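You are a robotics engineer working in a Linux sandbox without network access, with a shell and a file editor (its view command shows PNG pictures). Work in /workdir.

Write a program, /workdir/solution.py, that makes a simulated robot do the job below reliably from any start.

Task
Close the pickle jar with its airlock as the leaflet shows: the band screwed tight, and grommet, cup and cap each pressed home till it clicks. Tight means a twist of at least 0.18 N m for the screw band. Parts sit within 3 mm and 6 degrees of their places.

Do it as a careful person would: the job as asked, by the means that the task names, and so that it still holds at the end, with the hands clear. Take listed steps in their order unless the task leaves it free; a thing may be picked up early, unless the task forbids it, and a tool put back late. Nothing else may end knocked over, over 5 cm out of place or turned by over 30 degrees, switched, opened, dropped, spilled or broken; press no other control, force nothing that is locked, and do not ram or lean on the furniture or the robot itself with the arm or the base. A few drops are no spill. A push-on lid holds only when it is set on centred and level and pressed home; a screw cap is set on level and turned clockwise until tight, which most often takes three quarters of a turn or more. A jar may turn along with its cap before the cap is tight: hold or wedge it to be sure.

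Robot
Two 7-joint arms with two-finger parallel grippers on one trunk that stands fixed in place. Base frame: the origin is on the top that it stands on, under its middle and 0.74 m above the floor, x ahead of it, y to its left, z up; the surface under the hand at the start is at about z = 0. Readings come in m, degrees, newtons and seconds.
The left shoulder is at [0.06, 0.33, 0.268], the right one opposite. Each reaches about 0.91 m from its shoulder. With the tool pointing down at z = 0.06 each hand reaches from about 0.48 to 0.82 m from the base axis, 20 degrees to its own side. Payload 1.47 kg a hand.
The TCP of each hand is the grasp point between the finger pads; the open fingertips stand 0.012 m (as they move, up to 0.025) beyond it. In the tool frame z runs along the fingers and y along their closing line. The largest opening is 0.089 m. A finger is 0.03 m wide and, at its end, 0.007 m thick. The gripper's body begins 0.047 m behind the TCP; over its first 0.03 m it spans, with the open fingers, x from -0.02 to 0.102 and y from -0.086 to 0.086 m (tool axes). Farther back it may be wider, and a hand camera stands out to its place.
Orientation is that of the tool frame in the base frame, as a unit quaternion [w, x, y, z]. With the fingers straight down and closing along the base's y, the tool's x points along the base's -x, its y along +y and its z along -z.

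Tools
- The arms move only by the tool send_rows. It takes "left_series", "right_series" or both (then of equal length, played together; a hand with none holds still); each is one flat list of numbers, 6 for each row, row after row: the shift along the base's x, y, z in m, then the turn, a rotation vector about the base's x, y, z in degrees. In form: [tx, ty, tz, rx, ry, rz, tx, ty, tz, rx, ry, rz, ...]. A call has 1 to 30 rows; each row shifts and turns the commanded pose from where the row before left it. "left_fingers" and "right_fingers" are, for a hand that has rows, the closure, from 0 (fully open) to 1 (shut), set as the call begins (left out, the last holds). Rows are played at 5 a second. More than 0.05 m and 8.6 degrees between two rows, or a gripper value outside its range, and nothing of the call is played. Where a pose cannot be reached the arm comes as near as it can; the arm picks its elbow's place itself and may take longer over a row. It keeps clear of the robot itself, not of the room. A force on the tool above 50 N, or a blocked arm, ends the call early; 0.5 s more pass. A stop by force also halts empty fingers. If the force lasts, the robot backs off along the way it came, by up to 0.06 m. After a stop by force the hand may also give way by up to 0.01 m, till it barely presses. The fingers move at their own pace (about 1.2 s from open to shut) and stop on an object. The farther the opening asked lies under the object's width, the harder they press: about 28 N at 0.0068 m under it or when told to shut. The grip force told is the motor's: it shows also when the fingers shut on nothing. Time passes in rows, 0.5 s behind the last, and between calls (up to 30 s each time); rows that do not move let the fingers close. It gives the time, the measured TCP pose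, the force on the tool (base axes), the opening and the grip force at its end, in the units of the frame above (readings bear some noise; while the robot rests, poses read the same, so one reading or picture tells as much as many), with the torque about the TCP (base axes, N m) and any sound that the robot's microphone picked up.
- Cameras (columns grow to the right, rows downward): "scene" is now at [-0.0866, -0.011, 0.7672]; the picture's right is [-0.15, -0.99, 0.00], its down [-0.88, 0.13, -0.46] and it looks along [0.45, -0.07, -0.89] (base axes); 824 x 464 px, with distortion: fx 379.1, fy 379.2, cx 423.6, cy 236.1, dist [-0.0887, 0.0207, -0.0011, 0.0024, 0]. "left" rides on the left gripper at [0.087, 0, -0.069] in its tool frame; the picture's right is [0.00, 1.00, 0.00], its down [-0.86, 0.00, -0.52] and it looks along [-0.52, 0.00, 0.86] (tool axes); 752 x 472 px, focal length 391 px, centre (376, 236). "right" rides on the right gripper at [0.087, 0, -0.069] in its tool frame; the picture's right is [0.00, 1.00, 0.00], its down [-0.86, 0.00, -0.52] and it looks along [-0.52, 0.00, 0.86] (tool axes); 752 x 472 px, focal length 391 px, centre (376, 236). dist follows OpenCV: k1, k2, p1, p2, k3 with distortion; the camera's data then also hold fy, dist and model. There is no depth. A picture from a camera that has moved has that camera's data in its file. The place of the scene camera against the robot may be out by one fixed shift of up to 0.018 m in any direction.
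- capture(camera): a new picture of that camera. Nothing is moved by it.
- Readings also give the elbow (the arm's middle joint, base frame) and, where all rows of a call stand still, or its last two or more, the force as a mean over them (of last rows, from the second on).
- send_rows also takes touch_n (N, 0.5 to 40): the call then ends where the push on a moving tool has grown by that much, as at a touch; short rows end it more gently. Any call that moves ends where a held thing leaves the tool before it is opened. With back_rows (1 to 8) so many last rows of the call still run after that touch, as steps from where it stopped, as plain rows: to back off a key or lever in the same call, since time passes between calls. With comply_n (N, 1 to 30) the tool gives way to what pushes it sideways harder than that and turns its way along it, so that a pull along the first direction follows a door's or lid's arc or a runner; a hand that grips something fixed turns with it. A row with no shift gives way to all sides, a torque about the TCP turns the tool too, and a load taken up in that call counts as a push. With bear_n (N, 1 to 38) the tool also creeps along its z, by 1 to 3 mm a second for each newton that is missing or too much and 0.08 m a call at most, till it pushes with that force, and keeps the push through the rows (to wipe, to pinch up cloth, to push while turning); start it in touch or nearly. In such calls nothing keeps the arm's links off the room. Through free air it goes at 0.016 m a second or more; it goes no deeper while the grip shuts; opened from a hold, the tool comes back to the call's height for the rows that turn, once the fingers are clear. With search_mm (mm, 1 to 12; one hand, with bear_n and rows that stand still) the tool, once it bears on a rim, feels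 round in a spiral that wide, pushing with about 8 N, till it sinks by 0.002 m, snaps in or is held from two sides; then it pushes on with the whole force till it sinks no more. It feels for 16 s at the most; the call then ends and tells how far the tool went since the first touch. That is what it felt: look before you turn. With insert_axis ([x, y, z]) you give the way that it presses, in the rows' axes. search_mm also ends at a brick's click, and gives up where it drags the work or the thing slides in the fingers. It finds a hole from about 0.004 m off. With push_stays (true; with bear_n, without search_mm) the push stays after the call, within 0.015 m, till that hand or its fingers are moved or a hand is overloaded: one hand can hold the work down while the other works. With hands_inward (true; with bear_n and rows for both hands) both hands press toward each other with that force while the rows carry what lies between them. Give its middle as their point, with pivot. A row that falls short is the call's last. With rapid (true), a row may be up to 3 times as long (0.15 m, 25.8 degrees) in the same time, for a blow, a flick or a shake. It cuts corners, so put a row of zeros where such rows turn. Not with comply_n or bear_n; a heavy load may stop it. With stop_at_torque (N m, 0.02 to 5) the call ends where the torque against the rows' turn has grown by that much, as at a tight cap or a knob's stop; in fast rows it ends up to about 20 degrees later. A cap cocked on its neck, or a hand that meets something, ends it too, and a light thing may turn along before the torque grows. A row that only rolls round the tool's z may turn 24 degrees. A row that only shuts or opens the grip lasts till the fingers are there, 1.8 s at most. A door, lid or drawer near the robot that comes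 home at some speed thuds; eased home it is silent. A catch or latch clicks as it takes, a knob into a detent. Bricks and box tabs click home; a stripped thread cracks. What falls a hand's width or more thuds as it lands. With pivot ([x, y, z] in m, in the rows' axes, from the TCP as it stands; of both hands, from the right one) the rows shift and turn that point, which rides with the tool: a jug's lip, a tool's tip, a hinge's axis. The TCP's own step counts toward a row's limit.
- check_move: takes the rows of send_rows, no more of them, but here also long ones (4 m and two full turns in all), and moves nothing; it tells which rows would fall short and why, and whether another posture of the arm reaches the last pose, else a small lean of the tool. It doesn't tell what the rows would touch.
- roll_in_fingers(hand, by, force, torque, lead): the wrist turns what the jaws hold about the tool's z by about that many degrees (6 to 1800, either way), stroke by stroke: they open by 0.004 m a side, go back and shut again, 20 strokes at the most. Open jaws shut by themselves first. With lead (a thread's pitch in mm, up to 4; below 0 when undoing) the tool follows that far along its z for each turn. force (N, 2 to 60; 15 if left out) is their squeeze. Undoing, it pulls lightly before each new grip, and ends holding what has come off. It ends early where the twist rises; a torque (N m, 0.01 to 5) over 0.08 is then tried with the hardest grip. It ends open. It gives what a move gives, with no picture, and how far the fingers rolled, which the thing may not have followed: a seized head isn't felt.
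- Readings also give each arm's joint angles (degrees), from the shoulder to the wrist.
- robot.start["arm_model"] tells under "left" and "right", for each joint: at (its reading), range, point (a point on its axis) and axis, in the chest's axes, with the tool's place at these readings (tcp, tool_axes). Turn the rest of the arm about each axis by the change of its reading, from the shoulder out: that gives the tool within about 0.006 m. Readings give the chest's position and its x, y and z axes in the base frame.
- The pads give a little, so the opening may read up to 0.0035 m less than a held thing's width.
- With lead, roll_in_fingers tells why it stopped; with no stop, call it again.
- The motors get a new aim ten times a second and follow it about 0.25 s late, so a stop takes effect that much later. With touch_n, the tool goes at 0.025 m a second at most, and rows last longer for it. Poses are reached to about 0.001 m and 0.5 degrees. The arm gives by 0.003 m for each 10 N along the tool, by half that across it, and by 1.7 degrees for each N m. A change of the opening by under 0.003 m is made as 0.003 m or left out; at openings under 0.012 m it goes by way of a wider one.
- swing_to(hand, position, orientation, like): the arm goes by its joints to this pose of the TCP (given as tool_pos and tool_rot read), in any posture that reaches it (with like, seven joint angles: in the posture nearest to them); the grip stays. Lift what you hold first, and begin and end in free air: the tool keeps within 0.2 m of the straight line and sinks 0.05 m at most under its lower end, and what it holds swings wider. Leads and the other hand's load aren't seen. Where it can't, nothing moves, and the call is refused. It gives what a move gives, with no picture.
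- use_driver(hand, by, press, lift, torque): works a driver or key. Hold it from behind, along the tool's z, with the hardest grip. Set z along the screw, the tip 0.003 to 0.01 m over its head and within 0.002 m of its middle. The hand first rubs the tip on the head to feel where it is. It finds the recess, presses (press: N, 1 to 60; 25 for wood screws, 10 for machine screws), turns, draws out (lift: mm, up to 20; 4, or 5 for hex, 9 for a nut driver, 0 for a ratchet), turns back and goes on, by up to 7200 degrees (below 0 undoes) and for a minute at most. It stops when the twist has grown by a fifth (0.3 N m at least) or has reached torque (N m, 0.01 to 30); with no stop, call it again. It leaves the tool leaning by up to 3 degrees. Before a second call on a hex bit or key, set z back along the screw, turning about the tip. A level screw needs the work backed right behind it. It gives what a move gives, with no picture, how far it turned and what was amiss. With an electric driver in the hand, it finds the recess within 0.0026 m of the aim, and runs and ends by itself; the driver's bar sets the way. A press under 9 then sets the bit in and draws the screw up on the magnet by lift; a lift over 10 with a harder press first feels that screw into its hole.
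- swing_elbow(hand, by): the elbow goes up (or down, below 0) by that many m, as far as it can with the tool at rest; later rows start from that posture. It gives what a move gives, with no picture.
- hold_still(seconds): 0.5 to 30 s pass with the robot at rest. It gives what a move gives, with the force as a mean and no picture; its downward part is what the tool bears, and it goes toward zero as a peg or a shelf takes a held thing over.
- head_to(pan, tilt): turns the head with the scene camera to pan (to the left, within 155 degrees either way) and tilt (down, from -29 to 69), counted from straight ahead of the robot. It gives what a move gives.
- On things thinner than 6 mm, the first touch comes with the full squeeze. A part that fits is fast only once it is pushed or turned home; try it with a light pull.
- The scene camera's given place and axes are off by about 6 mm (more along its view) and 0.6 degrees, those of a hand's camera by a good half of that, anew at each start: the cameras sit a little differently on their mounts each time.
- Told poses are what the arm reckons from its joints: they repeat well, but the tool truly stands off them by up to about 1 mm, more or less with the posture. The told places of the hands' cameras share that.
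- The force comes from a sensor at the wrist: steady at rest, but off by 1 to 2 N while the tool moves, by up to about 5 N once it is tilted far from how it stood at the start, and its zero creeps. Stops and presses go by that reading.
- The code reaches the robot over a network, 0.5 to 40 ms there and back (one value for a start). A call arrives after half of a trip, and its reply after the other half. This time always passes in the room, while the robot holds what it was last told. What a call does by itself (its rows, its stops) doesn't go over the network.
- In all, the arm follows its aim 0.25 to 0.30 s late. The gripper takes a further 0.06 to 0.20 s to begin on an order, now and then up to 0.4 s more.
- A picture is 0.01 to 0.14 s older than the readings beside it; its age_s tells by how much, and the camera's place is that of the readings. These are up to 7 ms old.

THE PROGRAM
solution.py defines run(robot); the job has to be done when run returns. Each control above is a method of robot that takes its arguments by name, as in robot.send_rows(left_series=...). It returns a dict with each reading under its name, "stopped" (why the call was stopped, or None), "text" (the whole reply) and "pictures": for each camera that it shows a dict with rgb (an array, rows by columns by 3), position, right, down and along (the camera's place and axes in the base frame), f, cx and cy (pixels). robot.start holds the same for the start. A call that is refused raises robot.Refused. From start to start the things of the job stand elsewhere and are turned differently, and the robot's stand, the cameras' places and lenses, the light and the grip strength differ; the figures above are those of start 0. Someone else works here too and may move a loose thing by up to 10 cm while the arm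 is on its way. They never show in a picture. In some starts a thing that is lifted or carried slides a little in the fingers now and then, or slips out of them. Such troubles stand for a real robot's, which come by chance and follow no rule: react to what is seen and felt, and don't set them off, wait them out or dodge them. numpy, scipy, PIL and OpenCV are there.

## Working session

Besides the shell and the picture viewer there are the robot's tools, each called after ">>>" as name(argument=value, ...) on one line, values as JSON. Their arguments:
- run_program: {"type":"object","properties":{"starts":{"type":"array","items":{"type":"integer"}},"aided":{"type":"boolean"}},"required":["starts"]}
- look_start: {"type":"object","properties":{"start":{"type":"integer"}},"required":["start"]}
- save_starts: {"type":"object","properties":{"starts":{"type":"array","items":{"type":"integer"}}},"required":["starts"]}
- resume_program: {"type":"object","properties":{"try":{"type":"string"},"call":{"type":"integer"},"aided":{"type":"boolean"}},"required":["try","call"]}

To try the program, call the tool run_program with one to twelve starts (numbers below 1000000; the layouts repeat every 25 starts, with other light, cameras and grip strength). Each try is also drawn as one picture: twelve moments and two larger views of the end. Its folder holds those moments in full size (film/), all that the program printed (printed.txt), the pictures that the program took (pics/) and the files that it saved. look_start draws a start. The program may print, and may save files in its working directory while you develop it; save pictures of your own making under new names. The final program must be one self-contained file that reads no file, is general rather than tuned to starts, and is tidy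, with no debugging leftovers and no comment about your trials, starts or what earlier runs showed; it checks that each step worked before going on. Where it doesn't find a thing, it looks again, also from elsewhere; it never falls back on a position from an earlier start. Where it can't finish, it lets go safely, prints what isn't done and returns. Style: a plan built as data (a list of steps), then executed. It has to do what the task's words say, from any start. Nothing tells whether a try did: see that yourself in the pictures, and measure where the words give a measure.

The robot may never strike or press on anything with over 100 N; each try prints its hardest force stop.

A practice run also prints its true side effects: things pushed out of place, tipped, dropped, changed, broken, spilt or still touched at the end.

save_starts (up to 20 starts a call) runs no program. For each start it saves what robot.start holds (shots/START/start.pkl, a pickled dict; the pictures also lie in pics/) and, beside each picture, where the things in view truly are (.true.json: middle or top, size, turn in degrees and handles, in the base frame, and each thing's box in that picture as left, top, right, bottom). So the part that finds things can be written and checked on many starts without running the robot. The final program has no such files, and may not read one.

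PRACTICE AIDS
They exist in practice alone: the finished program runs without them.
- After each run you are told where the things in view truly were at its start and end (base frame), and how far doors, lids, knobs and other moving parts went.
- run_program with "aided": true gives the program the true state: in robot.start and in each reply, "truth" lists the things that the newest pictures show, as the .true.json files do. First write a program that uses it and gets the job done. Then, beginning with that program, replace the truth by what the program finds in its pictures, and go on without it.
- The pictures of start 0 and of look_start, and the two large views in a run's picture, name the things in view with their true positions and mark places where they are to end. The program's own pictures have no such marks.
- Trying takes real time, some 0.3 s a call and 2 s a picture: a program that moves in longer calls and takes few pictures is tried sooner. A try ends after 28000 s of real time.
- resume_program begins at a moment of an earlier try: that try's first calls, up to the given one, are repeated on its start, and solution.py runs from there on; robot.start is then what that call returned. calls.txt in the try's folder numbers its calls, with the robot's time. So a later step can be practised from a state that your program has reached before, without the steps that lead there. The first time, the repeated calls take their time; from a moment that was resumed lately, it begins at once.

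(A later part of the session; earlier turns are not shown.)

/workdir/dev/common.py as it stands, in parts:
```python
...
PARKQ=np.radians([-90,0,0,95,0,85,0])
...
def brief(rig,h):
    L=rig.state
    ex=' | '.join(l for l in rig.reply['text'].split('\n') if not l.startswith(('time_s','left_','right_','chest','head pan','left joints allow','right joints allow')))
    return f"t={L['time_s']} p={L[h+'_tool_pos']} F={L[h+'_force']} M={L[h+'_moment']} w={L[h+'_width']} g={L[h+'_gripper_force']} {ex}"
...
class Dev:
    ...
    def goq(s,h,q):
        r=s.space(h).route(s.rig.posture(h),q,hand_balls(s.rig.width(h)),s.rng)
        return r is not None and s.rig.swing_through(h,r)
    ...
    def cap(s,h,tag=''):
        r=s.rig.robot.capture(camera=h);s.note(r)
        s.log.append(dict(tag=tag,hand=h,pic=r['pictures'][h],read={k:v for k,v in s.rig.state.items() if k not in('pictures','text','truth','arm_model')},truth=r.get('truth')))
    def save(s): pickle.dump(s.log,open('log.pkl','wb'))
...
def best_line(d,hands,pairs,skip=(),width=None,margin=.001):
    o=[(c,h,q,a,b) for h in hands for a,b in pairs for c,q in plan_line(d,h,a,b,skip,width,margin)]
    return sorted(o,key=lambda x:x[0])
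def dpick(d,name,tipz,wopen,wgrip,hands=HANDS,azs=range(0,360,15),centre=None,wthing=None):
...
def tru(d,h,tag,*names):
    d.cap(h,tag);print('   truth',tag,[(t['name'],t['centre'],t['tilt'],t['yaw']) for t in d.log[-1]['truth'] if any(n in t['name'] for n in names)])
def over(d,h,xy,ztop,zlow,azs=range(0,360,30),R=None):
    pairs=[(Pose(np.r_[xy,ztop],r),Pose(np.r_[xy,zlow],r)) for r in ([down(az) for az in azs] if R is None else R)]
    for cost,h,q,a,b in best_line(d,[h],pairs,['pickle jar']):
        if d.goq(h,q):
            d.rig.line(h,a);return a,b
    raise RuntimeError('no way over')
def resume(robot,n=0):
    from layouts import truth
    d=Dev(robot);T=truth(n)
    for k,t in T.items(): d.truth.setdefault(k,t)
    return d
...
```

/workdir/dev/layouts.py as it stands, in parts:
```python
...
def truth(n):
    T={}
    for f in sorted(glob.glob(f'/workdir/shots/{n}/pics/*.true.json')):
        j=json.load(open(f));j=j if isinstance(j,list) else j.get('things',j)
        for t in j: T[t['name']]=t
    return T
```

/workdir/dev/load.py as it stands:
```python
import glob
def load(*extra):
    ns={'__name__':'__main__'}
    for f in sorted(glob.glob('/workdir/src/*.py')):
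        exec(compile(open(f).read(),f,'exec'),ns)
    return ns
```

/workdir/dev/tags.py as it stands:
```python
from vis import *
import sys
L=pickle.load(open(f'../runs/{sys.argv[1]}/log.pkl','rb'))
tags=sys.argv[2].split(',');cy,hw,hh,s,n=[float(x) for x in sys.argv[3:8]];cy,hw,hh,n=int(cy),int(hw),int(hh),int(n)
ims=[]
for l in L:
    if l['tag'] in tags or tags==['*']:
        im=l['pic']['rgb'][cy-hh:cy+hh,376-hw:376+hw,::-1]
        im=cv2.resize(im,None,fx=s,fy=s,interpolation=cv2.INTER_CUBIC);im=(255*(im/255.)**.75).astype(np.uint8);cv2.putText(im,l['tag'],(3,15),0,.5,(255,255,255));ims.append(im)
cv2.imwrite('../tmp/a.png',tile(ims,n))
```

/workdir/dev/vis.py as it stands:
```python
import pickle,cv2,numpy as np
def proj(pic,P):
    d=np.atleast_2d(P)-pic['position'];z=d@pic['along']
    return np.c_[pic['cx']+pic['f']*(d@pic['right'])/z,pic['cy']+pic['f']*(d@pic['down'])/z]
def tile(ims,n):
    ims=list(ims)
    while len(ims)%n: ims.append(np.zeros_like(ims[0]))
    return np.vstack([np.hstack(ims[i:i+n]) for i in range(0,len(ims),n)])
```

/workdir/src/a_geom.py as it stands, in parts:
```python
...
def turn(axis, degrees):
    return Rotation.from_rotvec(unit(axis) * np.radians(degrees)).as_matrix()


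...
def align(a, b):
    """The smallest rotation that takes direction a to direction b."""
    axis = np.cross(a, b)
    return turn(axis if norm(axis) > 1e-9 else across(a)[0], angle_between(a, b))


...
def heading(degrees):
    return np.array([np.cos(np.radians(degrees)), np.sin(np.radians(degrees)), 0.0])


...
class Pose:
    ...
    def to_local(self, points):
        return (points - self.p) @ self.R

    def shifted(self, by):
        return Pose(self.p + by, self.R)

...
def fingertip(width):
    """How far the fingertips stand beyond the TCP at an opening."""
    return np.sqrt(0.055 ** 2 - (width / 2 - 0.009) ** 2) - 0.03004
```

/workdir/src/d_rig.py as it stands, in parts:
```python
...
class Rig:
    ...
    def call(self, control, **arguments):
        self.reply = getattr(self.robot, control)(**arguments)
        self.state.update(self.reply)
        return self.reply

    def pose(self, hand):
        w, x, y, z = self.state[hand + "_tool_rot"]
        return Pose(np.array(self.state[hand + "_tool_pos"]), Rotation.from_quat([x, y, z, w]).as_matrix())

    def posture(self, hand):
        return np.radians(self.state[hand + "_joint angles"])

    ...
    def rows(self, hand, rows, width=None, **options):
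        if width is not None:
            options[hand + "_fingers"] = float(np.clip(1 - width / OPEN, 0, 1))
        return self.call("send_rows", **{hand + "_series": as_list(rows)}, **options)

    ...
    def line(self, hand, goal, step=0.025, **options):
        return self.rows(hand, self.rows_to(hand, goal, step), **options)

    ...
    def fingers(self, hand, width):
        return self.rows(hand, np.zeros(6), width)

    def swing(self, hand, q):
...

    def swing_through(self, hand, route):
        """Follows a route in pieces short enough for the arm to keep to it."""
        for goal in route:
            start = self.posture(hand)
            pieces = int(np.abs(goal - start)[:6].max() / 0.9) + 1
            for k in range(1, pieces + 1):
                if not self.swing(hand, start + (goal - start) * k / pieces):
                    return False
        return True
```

```bash
cd /workdir; python3 - <<'EOF'
s=open('src/d_rig.py').read()
old=s[s.index("    def swing_through"):]
new='''    def swing_in_parts(self, hand, goal, splits=3):
        """Swings to a posture; a way that is refused as a whole is tried in halves."""
        if self.swing(hand, goal):
            return True
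        half = (self.posture(hand) + goal) / 2
        return splits > 0 and self.swing_in_parts(hand, half, splits - 1) and self.swing_in_parts(hand, goal, splits - 1)

    def swing_through(self, hand, route):
        """Follows a route in pieces short enough for the arm to keep to it."""
        for goal in route:
            start = self.posture(hand)
            pieces = int(np.abs(goal - start)[:6].max() / 0.9) + 1
            for k in range(1, pieces + 1):
                if not self.swing_in_parts(hand, start + (goal - start) * k / pieces):
                    return False
        return True
'''
open('src/d_rig.py','w').write(s.replace(old,new))
EOF
cat > solution.py <<'EOF'
import sys
sys.path.insert(0,'/workdir/dev')
from common import *
def run(robot):
    d=resume(robot);rig=d.rig;h='left'
    for k in ('screw band','pickle guard','rubber seal','airlock lid'): d.truth.pop(k,None);d.frozen.add(k)
    J=np.array([.244,-.091])
    try:
        a,b=over(d,h,J,.22,.15,azs=(0,90,180));tru(d,h,'band over','band')
        rig.line(h,a.shifted([0,0,-.03]))
        rig.line(h,b,.003,touch_n=4);print(brief(rig,h));tru(d,h,'band in','band','jar')
        print(rig.state[h+'_joint angles'])
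        for k in range(3):
            rig.call('roll_in_fingers',hand=h,by=180,force=25,torque=.25,lead=3);print(brief(rig,h));tru(d,h,f'roll{k}','band','jar','airlock lid')
    finally: d.save()
EOF
```

```text
(no output)
```

>>> resume_program(try="017_start0", call=79, aided=true)

```text
start 0: the program ran to its end; ended at 145 s after 15 calls; force stops 0; side effects: none; picture: runs/021_start0/film.png
truly, at the start (base frame, m): pickle jar middle [0.244, -0.091, 0.07], turned -93.0 degrees; pickle guard middle [0.195, 0.051, 0.021], turned -165.0 degrees; rubber seal middle [0.224, 0.114, 0.014], turned -84.0 degrees; airlock lid middle [0.216, 0.193, 0.019], turned -84.0 degrees; screw band middle [0.208, 0.275, 0.019], turned -84.0 degrees; rubber grommet middle [0.175, -0.224, 0.019], turned -173.0 degrees; airlock cup middle [0.263, -0.328, 0.019], turned -28.0 degrees; vented cap middle [0.264, -0.434, 0.007], turned 2.0 degrees; airlock leaflet middle [0.494, -0.074, 0.133], turned -104.0 degrees; lid board middle [0.22, 0.153, 0.005], turned -84.0 degrees; airlock board middle [0.182, -0.355, 0.012], turned -90.0 degrees
truly, at the end (base frame, m): pickle jar middle [0.244, -0.091, 0.07], turned -93.0 degrees; airlock lid middle [0.244, -0.091, 0.148], turned -85.0 degrees; floating bell middle [0.182, -0.39, 0.026], turned -90.0 degrees; screw band middle [0.244, -0.091, 0.14], turned 8.0 degrees; rubber grommet middle [0.175, -0.224, 0.019], turned -173.0 degrees; airlock cup middle [0.263, -0.328, 0.019], turned -28.0 degrees; vented cap middle [0.264, -0.434, 0.007], turned 2.0 degrees; airlock leaflet middle [0.494, -0.074, 0.133], turned -104.0 degrees; lid board middle [0.22, 0.153, 0.005], turned -84.0 degrees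; airlock board middle [0.182, -0.355, 0.012], turned -90.0 degrees
REFUSED [ 96. -33. -42. 151.  88. -18. -19.] [ 87. -17. -27. 135.  44.  22.  24.] [ 0.307 -0.132  0.323] it found no way there; nothing moved
   truth band over [('screw band', [0.242, -0.09, 0.201], 1, -174.0)]
t=101.8 p=[0.2449, -0.0917, 0.1643] F=[0.2, -0.2, 0.7] M=[0.03, 0.03, 0.0] w=0.0543 g=26.5 stopped in row 11 (left hand): the force on the tool changed by as much as was asked; the commanded pose now lies on the row's line, as far along as the tool got
   truth band in [('pickle jar', [0.244, -0.091, 0.07], 0, -93.0), ('screw band', [0.244, -0.091, 0.146], 0, -172.0)]
[76.2, 2.6, -10.0, 125.0, 0.6, 52.4, 65.8]
t=110.0 p=[0.2447, -0.0912, 0.1623] F=[-0.1, -0.1, -0.3] M=[0.02, -0.01, -0.02] w=0.0689 g=0.0 fingers rolled: 180.0 | strokes: 2
   truth roll0 [('pickle jar', [0.244, -0.091, 0.07], 0, -93.0), ('airlock lid', [0.244, -0.091, 0.148], 0, -85.0), ('screw band', [0.244, -0.091, 0.144], 0, 8.0)]
t=127.2 p=[0.2451, -0.0916, 0.1611] F=[0.3, 0.1, 0.0] M=[-0.02, 0.05, -0.01] w=0.0689 g=0.1 fingers rolled: 180.0 | strokes: 2
   truth roll1 [('pickle jar', [0.244, -0.091, 0.07], 0, -93.0), ('airlock lid', [0.244, -0.091, 0.148], 0, -85.0), ('screw band', [0.244, -0.091, 0.142], 0, -172.0)]
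t=144.7 p=[0.245, -0.0913, 0.1596] F=[0.1, -0.4, -0.1] M=[0.06, 0.02, 0.0] w=0.0689 g=0.1 fingers rolled: 180.0 | strokes: 2
   truth roll2 [('pickle jar', [0.244, -0.091, 0.07], 0, -93.0), ('airlock lid', [0.244, -0.091, 0.148], 0, -85.0), ('screw band', [0.244, -0.091, 0.14], 0, 8.0)]
```

```bash
cd /workdir; tail -5 runs/021_start0/calls.txt; cat > solution.py <<'EOF'
import sys
sys.path.insert(0,'/workdir/dev')
from common import *
def run(robot):
    d=resume(robot);rig=d.rig;h='left'
    for k in ('screw band','pickle guard','rubber seal','airlock lid'): d.truth.pop(k,None);d.frozen.add(k)
    J=np.array([.244,-.091])
    try:
        for k in range(2):
            r=rig.call('roll_in_fingers',hand=h,by=180,force=25,torque=.25,lead=4);print(brief(rig,h),list(r.keys()));tru(d,h,f'roll{k}','band','jar','airlock lid')
        print(r['text'])
        rig.line(h,rig.pose(h).shifted([0,0,.06]));tru(d,h,'band out','band');d.goq(h,PARKQ)
        h,q,a,b=dpick(d,'rubber grommet',.02,.04,.02,['right'],wthing=.022)
        a,b=over(d,h,J,.22,.17);tru(d,h,'grommet over','grommet')
        rig.line(h,a.shifted([0,0,-.02]));tru(d,h,'grommet near','grommet')
        rig.line(h,b,.003,touch_n=3);print(brief(rig,h));tru(d,h,'grommet in','grommet')
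        rig.rows(h,np.zeros(6*5),bear_n=10,search_mm=3);print(brief(rig,h));tru(d,h,'grommet searched','grommet')
        rig.fingers(h,.04);rig.line(h,a);tru(d,h,'grommet out','grommet')
    finally: d.save()
EOF
```

```text
89 110.0 s capture
90 127.2 s roll_in_fingers
91 127.2 s capture
92 144.7 s roll_in_fingers
93 144.8 s capture
```

>>> resume_program(try="021_start0", call=92, aided=true)

```text
start 0: the program ran to its end; ended at 231 s after 41 calls; force stops 0; side effects: none; picture: runs/022_start0/film.png
truly, at the start (base frame, m): pickle jar middle [0.244, -0.091, 0.07], turned -93.0 degrees; pickle guard middle [0.195, 0.051, 0.021], turned -165.0 degrees; rubber seal middle [0.224, 0.114, 0.014], turned -84.0 degrees; airlock lid middle [0.216, 0.193, 0.019], turned -84.0 degrees; screw band middle [0.208, 0.275, 0.019], turned -84.0 degrees; rubber grommet middle [0.175, -0.224, 0.019], turned -173.0 degrees; airlock cup middle [0.263, -0.328, 0.019], turned -28.0 degrees; vented cap middle [0.264, -0.434, 0.007], turned 2.0 degrees; airlock leaflet middle [0.494, -0.074, 0.133], turned -104.0 degrees; lid board middle [0.22, 0.153, 0.005], turned -84.0 degrees; airlock board middle [0.182, -0.355, 0.012], turned -90.0 degrees
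truly, at the end (base frame, m): pickle jar middle [0.244, -0.09, 0.07], turned -127.0 degrees; pickle guard middle [0.244, -0.089, 0.127], turned 131.0 degrees; airlock lid middle [0.244, -0.089, 0.148], turned -120.0 degrees; floating bell middle [0.182, -0.39, 0.026], turned -90.0 degrees; screw band middle [0.244, -0.09, 0.139], turned -32.0 degrees; rubber grommet middle [0.244, -0.089, 0.159], turned -43.0 degrees; airlock cup middle [0.263, -0.328, 0.019], turned -28.0 degrees; vented cap middle [0.264, -0.434, 0.007], turned 2.0 degrees; airlock leaflet middle [0.494, -0.074, 0.133], turned -104.0 degrees; lid board middle [0.22, 0.153, 0.005], turned -84.0 degrees; airlock board middle [0.182, -0.355, 0.012], turned -90.0 degrees
truly, parts that move: vacuum jar lid turns from 0 (shut) to 100 (open) degrees: 0 at the start, 0 to 0 on the way, 0 at the end
an force: [0.34, -0.52, 0.01]
left_moment: [0.09, 0.05, -0.02]
left_width: 0.0683
left_gripper_force: 0.0
left_joint angles: [50.5, 2.8, 16.1, 125.9, -1.6, 51.1, 25.5]
left_elbow: [0.09, 0.2712, 0.5581]
right_tool_pos: [0.0601, -0.8061, 0.3612]
right_tool_rot: [-0.001, 0.708, -0.707, -0.002]
right_force: [0.1, 0.0, 0.4]
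right_mean force: [0.02, 0.01, 0.3]
right_moment: [-0.01, 0.01, 0.01]
right_width: 0.0888
right_gripper_force: 0.1
right_joint angles: [-81.7, 0.1, -8.3, 94.8, -0.1, 85.2, 0.0]
right_elbow: [0.06, -0.383, 0.5611]
chest position: [-0.0001, 0.0001, 0.2681]
chest axes: [[1.0, 0.0, 0.0], [0.0, 1.0, 0.0], [0.0, 0.0, 1.0]]
head pan, tilt: [-8.5, 62.8]
fingers rolled: 32.0
strokes: 4
stopped: the twist at the wrist rose to the torque asked for
   truth band out [('screw band', [0.244, -0.09, 0.139], 0, -32.0)]
OFF [  5.  -3.   9. 105.   0.  77.  16.] [-44.  -2.   6. 100.   0.  81.   8.] [-20.  -2. -18. 100.  -0.  81.   8.]
OFF [-20.  -2. -18. 100.  -0.  81.   8.] [-90.   0.   0.  95.   0.  85.   0.] [-46.  -0. -44.  95.   0.  85.  -0.]
rubber grommet down t=212.1 p=[0.1753, -0.2237, 0.0445] F=[0.0, -0.1, 0.3] M=[0.0, 0.0, 0.0] w=0.0409 g=0.1  [ 0.3         0.3        -0.42362433]
rubber grommet grip t=213.5 p=[0.1753, -0.2237, 0.0434] F=[0.0, 0.0, 0.3] M=[0.0, 0.0, 0.0] w=0.0204 g=1.7 
rubber grommet up t=214.6 p=[0.1747, -0.2241, 0.0962] F=[-0.2, -0.1, 0.0] M=[0.01, -0.04, -0.01] w=0.0204 g=2.2 
REFUSED [ 99. -46. -25. 143. 117. -46. -10.] [ 87. -42. -20. 145.  76.  -9.  -7.] [0.339 0.035 0.45 ] it found no way there; nothing moved
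   truth grommet over [('rubber grommet', [0.244, -0.091, 0.196], 0, -39.0)]
   truth grommet near [('rubber grommet', [0.244, -0.092, 0.175], 1, -39.0)]
t=226.4 p=[0.2441, -0.0904, 0.1891] F=[-0.7, 0.7, 0.6] M=[0.01, -0.01, 0.0] w=0.0227 g=8.1 stopped in row 5 (right hand): the force on the tool changed by as much as was asked; the commanded pose now lies on the row's line, as far along as the tool got
   truth grommet in [('rubber grommet', [0.244, -0.091, 0.164], 1, -39.0)]
t=229.4 p=[0.2439, -0.0886, 0.1824] F=[-0.2, -0.1, 0.9] M=[0.01, -0.01, -0.01] w=0.0224 g=16.1 the right tool went since the first touch: [-0.0004, 0.0009, -0.0062] | stopped in row 5 (right hand): it sank and bears again, or is held from two sides; the commanded pose is now the measured one
   truth grommet searched [('rubber grommet', [0.244, -0.089, 0.159], 1, -43.0)]
   truth grommet out [('rubber grommet', [0.244, -0.089, 0.159], 0, -43.0)]
```

```bash
cd /workdir; head -30 runs/022_start0/printed.txt | cut -c1-500; cd dev; python3 tags.py 022_start0 "roll0,band out,rubber grommet|held,grommet over,grommet near,grommet in,grommet searched,grommet out" 280 140 140 1.3 4
```

```text
t=157.2 p=[0.2447, -0.0912, 0.16] F=[0.5, -0.2, -0.3] M=[0.04, 0.07, 0.0] w=0.0683 g=0.0 fingers rolled: 1.0 | strokes: 2 | stopped: the twist at the wrist rose to the torque asked for ['stopped', 'text', 'time_s', 'left_tool_pos', 'left_tool_rot', 'left_force', 'left_mean force', 'left_moment', 'left_width', 'left_gripper_force', 'left_joint angles', 'left_elbow', 'right_tool_pos', 'right_tool_rot', 'right_force', 'right_mean force', 'right_moment', 'right_width', 'right_gripper_force', 'right_
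   truth roll0 [('pickle jar', [0.244, -0.091, 0.07], 0, -95.0), ('airlock lid', [0.243, -0.091, 0.148], 0, -86.0), ('screw band', [0.244, -0.091, 0.139], 0, 0.0)]
t=187.6 p=[0.245, -0.0908, 0.1589] F=[0.2, -0.5, -0.1] M=[0.09, 0.05, -0.02] w=0.0683 g=0.0 fingers rolled: 32.0 | strokes: 4 | stopped: the twist at the wrist rose to the torque asked for ['stopped', 'text', 'time_s', 'left_tool_pos', 'left_tool_rot', 'left_force', 'left_mean force', 'left_moment', 'left_width', 'left_gripper_force', 'left_joint angles', 'left_elbow', 'right_tool_pos', 'right_tool_rot', 'right_force', 'right_mean force', 'right_moment', 'right_width', 'right_gripper_force', 'ri
   truth roll1 [('pickle jar', [0.244, -0.09, 0.07], 0, -127.0), ('airlock lid', [0.244, -0.089, 0.148], 0, -120.0), ('screw band', [0.244, -0.09, 0.139], 0, -32.0)]
time_s: 187.6
left_tool_pos: [0.245, -0.0908, 0.1589]
left_tool_rot: [-0.001, 0.933, -0.359, 0.005]
left_force: [0.2, -0.5, -0.1]
left_mean force: [0.34, -0.52, 0.01]
left_moment: [0.09, 0.05, -0.02]
left_width: 0.0683
left_gripper_force: 0.0
left_joint angles: [50.5, 2.8, 16.1, 125.9, -1.6, 51.1, 25.5]
left_elbow: [0.09, 0.2712, 0.5581]
right_tool_pos: [0.0601, -0.8061, 0.3612]
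right_tool_rot: [-0.001, 0.708, -0.707, -0.002]
right_force: [0.1, 0.0, 0.4]
right_mean force: [0.02, 0.01, 0.3]
right_moment: [-0.01, 0.01, 0.01]
right_width: 0.0888
right_gripper_force: 0.1
right_joint angles: [-81.7, 0.1, -8.3, 94.8, -0.1, 85.2, 0.0]
right_elbow: [0.06, -0.383, 0.5611]
chest position: [-0.0001, 0.0001, 0.2681]
chest axes: [[1.0, 0.0, 0.0], [0.0, 1.0, 0.0], [0.0, 0.0, 1.0]]
head pan, tilt: [-8.5, 62.8]
fingers rolled: 32.0
strokes: 4
stopped: the twist at the wrist rose to the torque asked for
   truth band out [('screw band', [0.244, -0.09, 0.139], 0, -32.0)]
```

View /workdir/tmp/a.png

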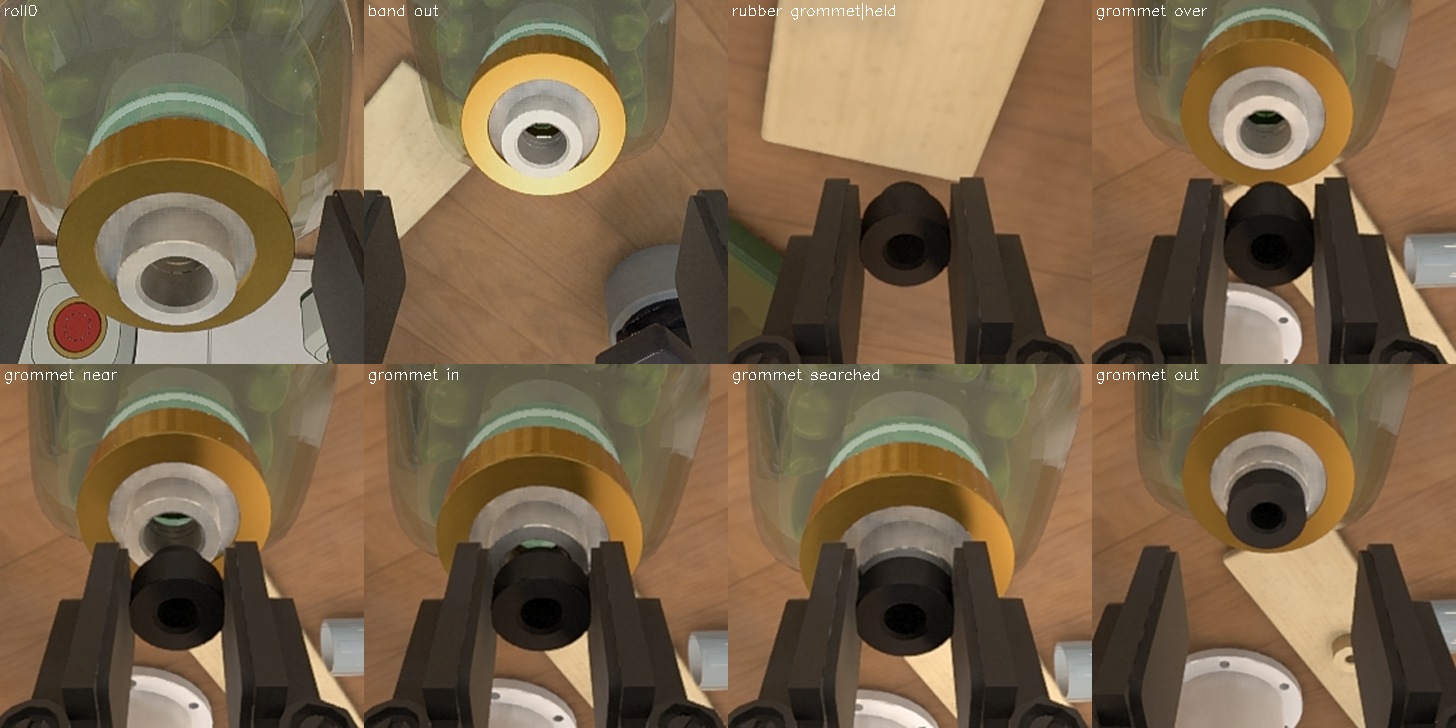

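```bash
cd /workdir; tail -3 runs/022_start0/calls.txt
cat > solution.py <<'EOF'
import sys
sys.path.insert(0,'/workdir/dev')
from common import *
def run(robot):
    d=resume(robot);rig=d.rig;h='right'
    for k in ('screw band','pickle guard','rubber seal','airlock lid','rubber grommet'): d.truth.pop(k,None);d.frozen.add(k)
    J=np.array([.244,-.089])
    try:
        rig.fingers(h,0);R=rig.pose(h).R
        rig.line(h,Pose(np.r_[J,.2],R));rig.line(h,Pose(np.r_[J,.18],R),.003,touch_n=2);print(brief(rig,h))
        for k in range(12):
            r=rig.rows(h,[0,0,-.001,0,0,0]+[0]*6);print(brief(rig,h),{k:v for k,v in r.items() if 'sound' in k or 'heard' in k})
            if 'click' in r['text']: break
        rig.line(h,Pose(np.r_[J,.24],R));tru(d,h,'pressed','grommet')
        t=d.truth['airlock cup'];c=np.array(t['centre']);ax=-heading(t['yaw'])
        best=[]
        for side in (1,-1):
            Rp=np.c_[side*ax,np.cross(-UP,side*ax),-UP]
            p=c+ax*.009;p[2]=.008+fingertip(.038)
            for cost,hh,q,a,b in best_line(d,[h],[(Pose(p+[0,0,.05],Rp),Pose(p,Rp))],['airlock cup'],.06): best.append((cost+(side<0),side,q,a,b))
        cost,side,q,a,b=min(best,key=lambda x:x[0]);print(cost,side,np.degrees(q).round())
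        rig.fingers(h,.06);d.goq(h,q);rig.line(h,a);d.cap(h,'cup hover');rig.line(h,b,.008);d.frozen.add('airlock cup');d.truth.pop('airlock cup')
        rig.fingers(h,.034);print(brief(rig,h));rig.fingers(h,0);print(brief(rig,h));rig.line(h,a);tru(d,h,'cup held','cup')
        tip=b.to_local(c-ax*.034);al=b.R.T@ax
        pairs=[]
        for az in range(0,360,15):
            Rq=turn(UP,az)@align(al,UP)
            pairs.append((Pose(np.r_[J,.195]-Rq@tip,Rq),Pose(np.r_[J,.145]-Rq@tip,Rq)))
        o=best_line(d,[h],pairs);print([(round(x[0],1),x[3].R[:,2].round(1)) for x in o[:8]])
        for cost,hh,q,a,b in o:
            if d.goq(h,q): break
        rig.line(h,a);tru(d,h,'cup over','cup');rig.line(h,a.shifted([0,0,-.02]));tru(d,h,'cup near','cup')
    finally: d.save()
EOF
```

```text
130 230.5 s send_rows
131 231.4 s send_rows
132 231.5 s capture
```

>>> resume_program(try="022_start0", call=131, aided=true)

```text
start 0: the program ran to its end; ended at 280 s after 52 calls; force stops 0; side effects: pj cup is still touched; picture: runs/023_start0/film.png
truly, at the start (base frame, m): pickle jar middle [0.244, -0.091, 0.07], turned -93.0 degrees; pickle guard middle [0.195, 0.051, 0.021], turned -165.0 degrees; rubber seal middle [0.224, 0.114, 0.014], turned -84.0 degrees; airlock lid middle [0.216, 0.193, 0.019], turned -84.0 degrees; screw band middle [0.208, 0.275, 0.019], turned -84.0 degrees; rubber grommet middle [0.175, -0.224, 0.019], turned -173.0 degrees; airlock cup middle [0.263, -0.328, 0.019], turned -28.0 degrees; vented cap middle [0.264, -0.434, 0.007], turned 2.0 degrees; airlock leaflet middle [0.494, -0.074, 0.133], turned -104.0 degrees; lid board middle [0.22, 0.153, 0.005], turned -84.0 degrees; airlock board middle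 [0.182, -0.355, 0.012], turned -90.0 degrees
truly, at the end (base frame, m): pickle jar middle [0.244, -0.09, 0.07], turned -127.0 degrees; airlock lid middle [0.244, -0.089, 0.148], turned -120.0 degrees; floating bell middle [0.182, -0.39, 0.026], turned -90.0 degrees; screw band middle [0.244, -0.09, 0.139], turned -32.0 degrees; rubber grommet middle [0.244, -0.089, 0.158], turned -42.0 degrees; airlock cup middle [0.244, -0.089, 0.208], turned 60.0 degrees; vented cap middle [0.264, -0.434, 0.007], turned 2.0 degrees; airlock leaflet middle [0.494, -0.074, 0.133], turned -104.0 degrees; lid board middle [0.22, 0.153, 0.005], turned -84.0 degrees; airlock board middle [0.182, -0.355, 0.012], turned -90.0 degrees
truly, parts that move: vacuum jar lid turns from 0 (shut) to 100 (open) degrees: 0 at the start, 0 to 0 on the way, 0 at the end
4.0, 17.3] M=[-0.24, 0.15, 0.0] w=0.0 g=22.2  {}
t=244.5 p=[0.2446, -0.0887, 0.1906] F=[-5.1, -5.0, 19.4] M=[-0.28, 0.14, 0.0] w=0.0 g=22.4  {}
t=245.4 p=[0.2447, -0.0887, 0.1906] F=[-6.6, -6.1, 22.3] M=[-0.28, 0.25, 0.0] w=0.0 g=22.7  {}
t=246.4 p=[0.2447, -0.0887, 0.1906] F=[-6.8, -7.0, 23.9] M=[-0.32, 0.2, 0.0] w=0.0 g=21.9  {}
   truth pressed [('rubber grommet', [0.244, -0.089, 0.158], 0, -42.0)]
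1.9359613180519406 1 [101. -65. -71. 163. 115. -71. 112.]
REFUSED [ 79. -58. -22. 157. 101. -33.  73.] [ 96. -73. -33. 162. 148. -88. 114.] [ 0.175 -0.326  0.202] it found no way there; nothing moved
REFUSED [ 83. -63. -26. 159. 127. -57.  90.] [ 96. -73. -33. 162. 148. -88. 114.] [ 0.175 -0.326  0.202] it found no way there; nothing moved
REFUSED [ 84. -65. -28. 160. 140. -69.  97.] [ 96. -73. -33. 162. 148. -88. 114.] [ 0.175 -0.326  0.202] it found no way there; nothing moved
REFUSED [ 84. -65. -28. 160. 140. -69.  97.] [ 90. -69. -31. 161. 144. -78. 106.] [ 0.205 -0.301  0.202] it found no way there; nothing moved
t=260.1 p=[0.2549, -0.3243, 0.0322] F=[-0.2, -0.3, 0.5] M=[0.0, -0.02, 0.0] w=0.0375 g=18.4 
t=261.3 p=[0.2549, -0.3242, 0.0322] F=[-0.1, 0.1, 0.5] M=[0.01, -0.02, 0.0] w=0.0375 g=27.2 
   truth cup held [('airlock cup', [0.263, -0.328, 0.069], 90, -116.0)]
[(np.float64(0.7), array([-0.5, -0.9,  0. ])), (np.float64(0.8), array([-0.5, -0.9,  0. ])), (np.float64(0.8), array([-0.7, -0.7,  0. ])), (np.float64(0.9), array([-0.5, -0.9,  0. ])), (np.float64(0.9), array([-0.7, -0.7,  0. ])), (np.float64(1.0), array([-0.3,  1. ,  0. ])), (np.float64(1.0), array([-0.7, -0.7,  0. ])), (np.float64(1.0), array([1. , 0.3, 0. ]))]
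REFUSED [ 83. -30. -39. 121. 115. -35. 100.] [ 77.  -8. -33. 104.  83.  16. 112.] [0.522 0.09  0.569] it found no way there; nothing moved
REFUSED [ 71.  34. -23.  68.  19. 115. 139.] [ 66.  55. -17.  50. -14. 165. 153.] [ 0.286 -0.03   0.318] it found no way there; nothing moved
REFUSED [ 68.  45. -20.  59.   3. 140. 146.] [ 66.  55. -17.  50. -14. 165. 153.] [ 0.286 -0.03   0.318] it found no way there; nothing moved
REFUSED [ 69.  50. -22.  55.  -5. 152. 147.] [ 66.  55. -17.  50. -14. 165. 153.] [ 0.286 -0.03   0.318] it found no way there; nothing moved
REFUSED [ 69.  53. -23.  52.  -9. 158. 148.] [ 66.  55. -17.  50. -14. 165. 153.] [ 0.286 -0.03   0.318] it found no way there; nothing moved
   truth cup over [('airlock cup', [0.244, -0.089, 0.229], 0, 60.0)]
   truth cup near [('airlock cup', [0.244, -0.089, 0.208], 0, 60.0)]
```

```bash
cd /workdir; cat runs/023_start0/printed.txt | cut -c1-260 | head -14; tail -2 runs/023_start0/calls.txt; cd dev; python3 tags.py 023_start0 "*" 260 180 180 1.1 3
```

```text
t=235.2 p=[0.2442, -0.089, 0.1918] F=[-0.1, 0.0, 1.1] M=[-0.02, -0.01, 0.0] w=0.0 g=21.7 stopped in row 5 (right hand): the force on the tool changed by as much as was asked; the commanded pose now lies on the row's line, as far along as the tool got
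t=236.1 p=[0.2444, -0.0889, 0.1918] F=[-0.2, -0.1, 2.9] M=[-0.02, -0.01, 0.0] w=0.0 g=21.9  {}
t=237.0 p=[0.2445, -0.0891, 0.1917] F=[-0.5, -0.5, 4.9] M=[-0.03, 0.0, 0.0] w=0.0 g=22.4  {}
t=238.0 p=[0.2447, -0.0889, 0.1917] F=[-1.7, -1.7, 7.3] M=[-0.08, 0.01, 0.0] w=0.0 g=21.7  {}
t=238.9 p=[0.2448, -0.0891, 0.1916] F=[-2.1, -0.9, 8.9] M=[-0.05, 0.04, 0.01] w=0.0 g=21.8  {}
t=239.8 p=[0.2449, -0.0892, 0.1916] F=[-2.7, -1.5, 11.0] M=[-0.08, 0.05, 0.0] w=0.0 g=21.9  {}
t=240.8 p=[0.245, -0.0892, 0.1915] F=[-3.2, -2.5, 13.1] M=[-0.12, 0.1, 0.01] w=0.0 g=22.2  {}
t=241.7 p=[0.2448, -0.0892, 0.1915] F=[-2.3, -3.4, 14.8] M=[-0.14, 0.03, 0.0] w=0.0 g=21.9  {}
t=242.6 p=[0.2446, -0.0888, 0.1906] F=[-4.7, -3.4, 15.9] M=[-0.22, 0.13, -0.01] w=0.0 g=22.0 heard: snap {'heard': 'snap'}
t=243.6 p=[0.2446, -0.0887, 0.1906] F=[-4.4, -4.0, 17.3] M=[-0.24, 0.15, 0.0] w=0.0 g=22.2  {}
t=244.5 p=[0.2446, -0.0887, 0.1906] F=[-5.1, -5.0, 19.4] M=[-0.28, 0.14, 0.0] w=0.0 g=22.4  {}
t=245.4 p=[0.2447, -0.0887, 0.1906] F=[-6.6, -6.1, 22.3] M=[-0.28, 0.25, 0.0] w=0.0 g=22.7  {}
t=246.4 p=[0.2447, -0.0887, 0.1906] F=[-6.8, -7.0, 23.9] M=[-0.32, 0.2, 0.0] w=0.0 g=21.9  {}
   truth pressed [('rubber grommet', [0.244, -0.089, 0.158], 0, -42.0)]
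173 279.8 s send_rows
174 279.8 s capture
```

View /workdir/tmp/a.png

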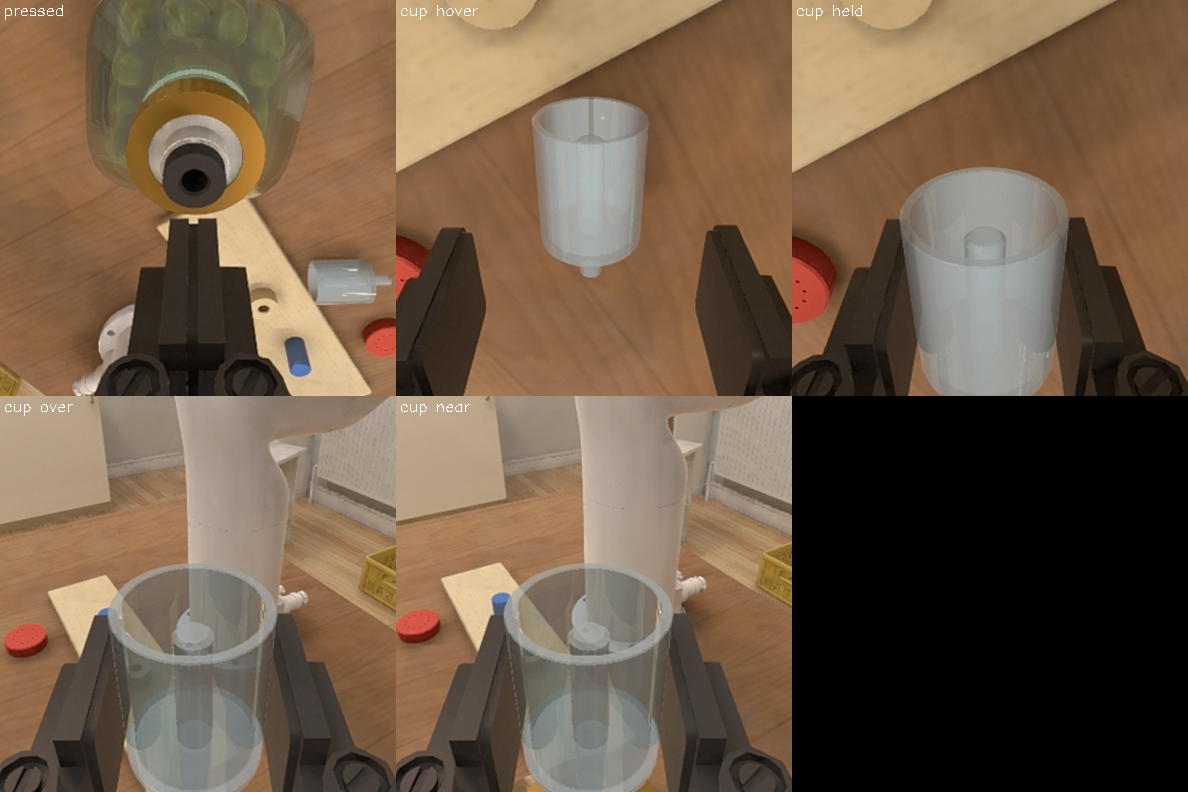

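```bash
cd /workdir; cat > solution.py <<'EOF'
import sys
sys.path.insert(0,'/workdir/dev')
from common import *
def run(robot):
    d=resume(robot);rig=d.rig;h='right'
    for k in ('screw band','pickle guard','rubber seal','airlock lid','rubber grommet','airlock cup'): d.truth.pop(k,None);d.frozen.add(k)
    d.truth['floating bell']=dict(name='floating bell',centre=[.182,-.39,.026],size=[.021,.021,.031],yaw=0,tilt=0)
    J=np.array([.244,-.089])
    try:
        rig.line(h,rig.pose(h).shifted([.002,0,0]))
        a=rig.pose(h)
        rig.line(h,a.shifted([0,0,-.03]),.003,touch_n=3);print(brief(rig,h));tru(d,h,'touch','cup')
        rig.rows(h,np.zeros(6*5),bear_n=8,search_mm=3,insert_axis=[0,0,-1]);print(brief(rig,h));tru(d,h,'searched','cup')
        for f in (15,25,35):
            r=rig.rows(h,np.zeros(6*8),bear_n=f,insert_axis=[0,0,-1]);print(brief(rig,h));tru(d,h,f'bear{f}','cup')
            if r.get('heard'): break
        rig.fingers(h,.06);p=rig.pose(h);rig.line(h,p.shifted(-p.R[:,2]*.05));tru(d,h,'cup out','cup','jar')
        d.truth['tower']=dict(name='tower',centre=[*J,.11],size=[.05,.05,.22],yaw=0,tilt=0)
        h,q,a,b=dpick(d,'floating bell',.034,.04,.017,['right'],wthing=.021)
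        t=d.truth.pop('tower');d.truth['tower']=dict(t,size=[.05,.05,.2],centre=[*J,.1])
        a,b=over(d,h,J+[.001,0],.29,.23);tru(d,h,'bell over','bell','cup')
        rig.line(h,a.shifted([0,0,-.02]));tru(d,h,'bell near','bell')
        rig.line(h,b,.003,touch_n=2);print(brief(rig,h));tru(d,h,'bell in','bell')
        rig.fingers(h,.03);print(brief(rig,h));rig.line(h,a);tru(d,h,'bell out','bell')
        h,q,a,b=dpick(d,'vented cap',.003,.065,.04,['right'],wthing=.044)
        a,b=over(d,h,J+[.001,0],.29,.227);tru(d,h,'cap over','cap','cup')
        rig.line(h,a.shifted([0,0,-.03]));tru(d,h,'cap near','cap')
        rig.line(h,b,.003,touch_n=3);print(brief(rig,h));tru(d,h,'cap in','cap')
        rig.rows(h,np.zeros(6*5),bear_n=8,search_mm=3);print(brief(rig,h));tru(d,h,'cap searched','cap')
        for f in (15,25,35):
            r=rig.rows(h,np.zeros(6*8),bear_n=f);print(brief(rig,h));tru(d,h,f'capbear{f}','cap')
            if r.get('heard'): break
        rig.fingers(h,.06);rig.line(h,a);tru(d,h,'cap out','cap','cup','grommet','bell')
    finally: d.save()
EOF
```

```text
(no output)
```

>>> resume_program(try="023_start0", call=173, aided=true)

```text
start 0: the program ran to its end; ended at 376 s after 75 calls; force stops 0; side effects: none; picture: runs/024_start0/film.png
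truly, at the start (base frame, m): pickle jar middle [0.244, -0.091, 0.07], turned -93.0 degrees; pickle guard middle [0.195, 0.051, 0.021], turned -165.0 degrees; rubber seal middle [0.224, 0.114, 0.014], turned -84.0 degrees; airlock lid middle [0.216, 0.193, 0.019], turned -84.0 degrees; screw band middle [0.208, 0.275, 0.019], turned -84.0 degrees; rubber grommet middle [0.175, -0.224, 0.019], turned -173.0 degrees; airlock cup middle [0.263, -0.328, 0.019], turned -28.0 degrees; vented cap middle [0.264, -0.434, 0.007], turned 2.0 degrees; airlock leaflet middle [0.494, -0.074, 0.133], turned -104.0 degrees; lid board middle [0.22, 0.153, 0.005], turned -84.0 degrees; airlock board middle [0.182, -0.355, 0.012], turned -90.0 degrees
truly, at the end (base frame, m): pickle jar middle [0.244, -0.09, 0.07], turned -127.0 degrees; airlock lid middle [0.244, -0.089, 0.148], turned -119.0 degrees; screw band middle [0.244, -0.09, 0.139], turned -31.0 degrees; rubber grommet middle [0.244, -0.089, 0.158], turned -41.0 degrees; airlock cup middle [0.244, -0.089, 0.18], turned 60.0 degrees; vented cap middle [0.244, -0.089, 0.211], turned 86.0 degrees; airlock leaflet middle [0.494, -0.074, 0.133], turned -104.0 degrees; lid board middle [0.22, 0.153, 0.005], turned -84.0 degrees; airlock board middle [0.182, -0.355, 0.012], turned -90.0 degrees
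truly, parts that move: vacuum jar lid turns from 0 (shut) to 100 (open) degrees: 0 at the start, 0 to 0 on the way, 0 at the end
y there; nothing moved
REFUSED [ 45. -47. -22. 151. 104. -21. 107.] [ 48. -44. -17. 148.  77.   3. 109.] [ 0.472 -0.158  0.44 ] it found no way there; nothing moved
   truth bell over [('floating bell', [0.246, -0.089, 0.257], 0, 105.0), ('airlock cup', [0.244, -0.089, 0.18], 0, 59.0)]
   truth bell near [('floating bell', [0.245, -0.09, 0.237], 1, 104.0)]
t=328.8 p=[0.2451, -0.0894, 0.2397] F=[0.0, 0.0, 0.8] M=[-0.03, 0.03, -0.01] w=0.0207 g=17.9 stopped in row 13 (right hand): the force on the tool changed by as much as was asked; the commanded pose now lies on the row's line, as far along as the tool got
   truth bell in [('floating bell', [0.245, -0.09, 0.207], 1, 105.0)]
t=329.8 p=[0.2451, -0.0893, 0.2397] F=[-0.1, 0.1, 0.2] M=[-0.01, 0.0, -0.01] w=0.0297 g=0.0 
   truth bell out [('floating bell', [0.245, -0.09, 0.194], 0, 109.0)]
vented cap down t=339.6 p=[0.2637, -0.4342, 0.0273] F=[-0.1, -0.1, 0.2] M=[0.01, -0.01, 0.0] w=0.0647 g=0.1  [-0.3        -0.2         0.89844314]
vented cap grip t=341.3 p=[0.2637, -0.4342, 0.0272] F=[0.1, -0.1, 0.3] M=[0.01, 0.02, -0.01] w=0.044 g=16.1 
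vented cap up t=342.3 p=[0.2643, -0.4339, 0.0764] F=[0.1, -0.1, 0.1] M=[0.02, 0.0, 0.0] w=0.044 g=16.0 
   truth cap over [('airlock cup', [0.244, -0.089, 0.18], 0, 59.0), ('vented cap', [0.245, -0.089, 0.27], 1, 93.0)]
   truth cap near [('vented cap', [0.245, -0.089, 0.238], 1, 93.0)]
t=350.6 p=[0.2447, -0.0894, 0.2401] F=[0.2, 0.0, 0.2] M=[0.0, 0.03, 0.0] w=0.044 g=16.0 stopped in row 8 (right hand): the force on the tool changed by as much as was asked; the commanded pose now lies on the row's line, as far along as the tool got
   truth cap in [('vented cap', [0.244, -0.089, 0.219], 1, 93.0)]
t=368.3 p=[0.2458, -0.0903, 0.2314] F=[-6.1, 3.3, 8.0] M=[0.1, 0.19, -0.04] w=0.0437 g=14.5 the right tool went since the first touch: [0.001, -0.0011, -0.0014]
   truth cap searched [('vented cap', [0.246, -0.09, 0.212], 0, 88.0)]
t=370.5 p=[0.2456, -0.0897, 0.2307] F=[-9.2, 1.8, 15.5] M=[0.01, 0.18, -0.01] w=0.0437 g=14.9 
   truth capbear15 [('vented cap', [0.245, -0.09, 0.212], 0, 88.0)]
t=373.4 p=[0.2466, -0.0921, 0.204] F=[-4.9, -3.7, 9.8] M=[-0.01, 0.08, 0.01] w=0.0428 g=15.0 heard: snap
   truth capbear25 [('vented cap', [0.245, -0.089, 0.211], 0, 86.0)]
   truth cap out [('floating bell', [0.245, -0.09, 0.194], 0, 109.0), ('rubber grommet', [0.244, -0.089, 0.158], 0, -41.0), ('airlock cup', [0.244, -0.089, 0.18], 0, 60.0), ('vented cap', [0.244, -0.089, 0.211], 0, 86.0)]
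```

```bash
cd /workdir; cat runs/024_start0/printed.txt | cut -c1-330 | grep -v " down t=\| up t=" | head -22; cd dev; python3 tags.py 024_start0 "cup out,floating bell|held,bell over,bell near,bell in,bell out,cap over,cap near,cap out" 260 160 160 1.1 3
```

```text
t=281.7 p=[0.252, -0.0775, 0.2082] F=[-0.6, 0.2, 0.1] M=[-0.03, 0.02, 0.02] w=0.0375 g=27.5 stopped in row 6 (right hand): the force on the tool changed by as much as was asked; the commanded pose now lies on the row's line, as far along as the tool got
   truth touch [('airlock cup', [0.246, -0.089, 0.199], 0, 60.0)]
t=288.8 p=[0.2508, -0.077, 0.1905] F=[0.0, 0.0, 1.8] M=[-0.03, -0.01, 0.01] w=0.0375 g=27.1 the right tool went since the first touch: [-0.0009, 0.0002, -0.0176] | stopped in row 5 (right hand): it sank and bears again, or is held from two sides; the commanded pose is now the measured one
   truth searched [('airlock cup', [0.245, -0.089, 0.182], 1, 60.0)]
t=290.9 p=[0.2508, -0.0769, 0.19] F=[-0.9, 0.3, 16.3] M=[-0.13, 0.06, 0.0] w=0.0375 g=27.5 
   truth bear15 [('airlock cup', [0.245, -0.089, 0.181], 1, 59.0)]
t=293.1 p=[0.2513, -0.077, 0.19] F=[-1.1, 0.5, 23.4] M=[-0.21, 0.14, -0.01] w=0.0375 g=27.7 
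   truth bear25 [('airlock cup', [0.245, -0.089, 0.181], 2, 59.0)]
t=295.2 p=[0.2509, -0.077, 0.1881] F=[-1.9, 0.9, 34.1] M=[-0.35, 0.23, 0.03] w=0.0375 g=27.5 heard: snap
   truth bear35 [('airlock cup', [0.244, -0.089, 0.18], 1, 59.0)]
   truth cup out [('pickle jar', [0.244, -0.09, 0.07], 0, -127.0), ('airlock cup', [0.244, -0.089, 0.18], 0, 59.0)]
floating bell grip t=314.6 p=[0.1825, -0.3903, 0.0584] F=[0.0, -0.1, 0.4] M=[0.02, 0.0, 0.0] w=0.0207 g=18.3 
REFUSED [ 45. -47. -22. 151. 104. -21. 107.] [ 50. -41. -11. 145.  50.  27. 111.] [ 0.383 -0.031  0.433] it found no way there; nothing moved
REFUSED [ 45. -47. -22. 151. 104. -21. 107.] [ 48. -44. -17. 148.  77.   3. 109.] [ 0.472 -0.158  0.44 ] it found no way there; nothing moved
   truth bell over [('floating bell', [0.246, -0.089, 0.257], 0, 105.0), ('airlock cup', [0.244, -0.089, 0.18], 0, 59.0)]
   truth bell near [('floating bell', [0.245, -0.09, 0.237], 1, 104.0)]
t=328.8 p=[0.2451, -0.0894, 0.2397] F=[0.0, 0.0, 0.8] M=[-0.03, 0.03, -0.01] w=0.0207 g=17.9 stopped in row 13 (right hand): the force on the tool changed by as much as was asked; the commanded pose now lies on the row's line, as far along as the tool got
   truth bell in [('floating bell', [0.245, -0.09, 0.207], 1, 105.0)]
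t=329.8 p=[0.2451, -0.0893, 0.2397] F=[-0.1, 0.1, 0.2] M=[-0.01, 0.0, -0.01] w=0.0297 g=0.0 
   truth bell out [('floating bell', [0.245, -0.09, 0.194], 0, 109.0)]
vented cap grip t=341.3 p=[0.2637, -0.4342, 0.0272] F=[0.1, -0.1, 0.3] M=[0.01, 0.02, -0.01] w=0.044 g=16.1 
   truth cap over [('airlock cup', [0.244, -0.089, 0.18], 0, 59.0), ('vented cap', [0.245, -0.089, 0.27], 1, 93.0)]
```

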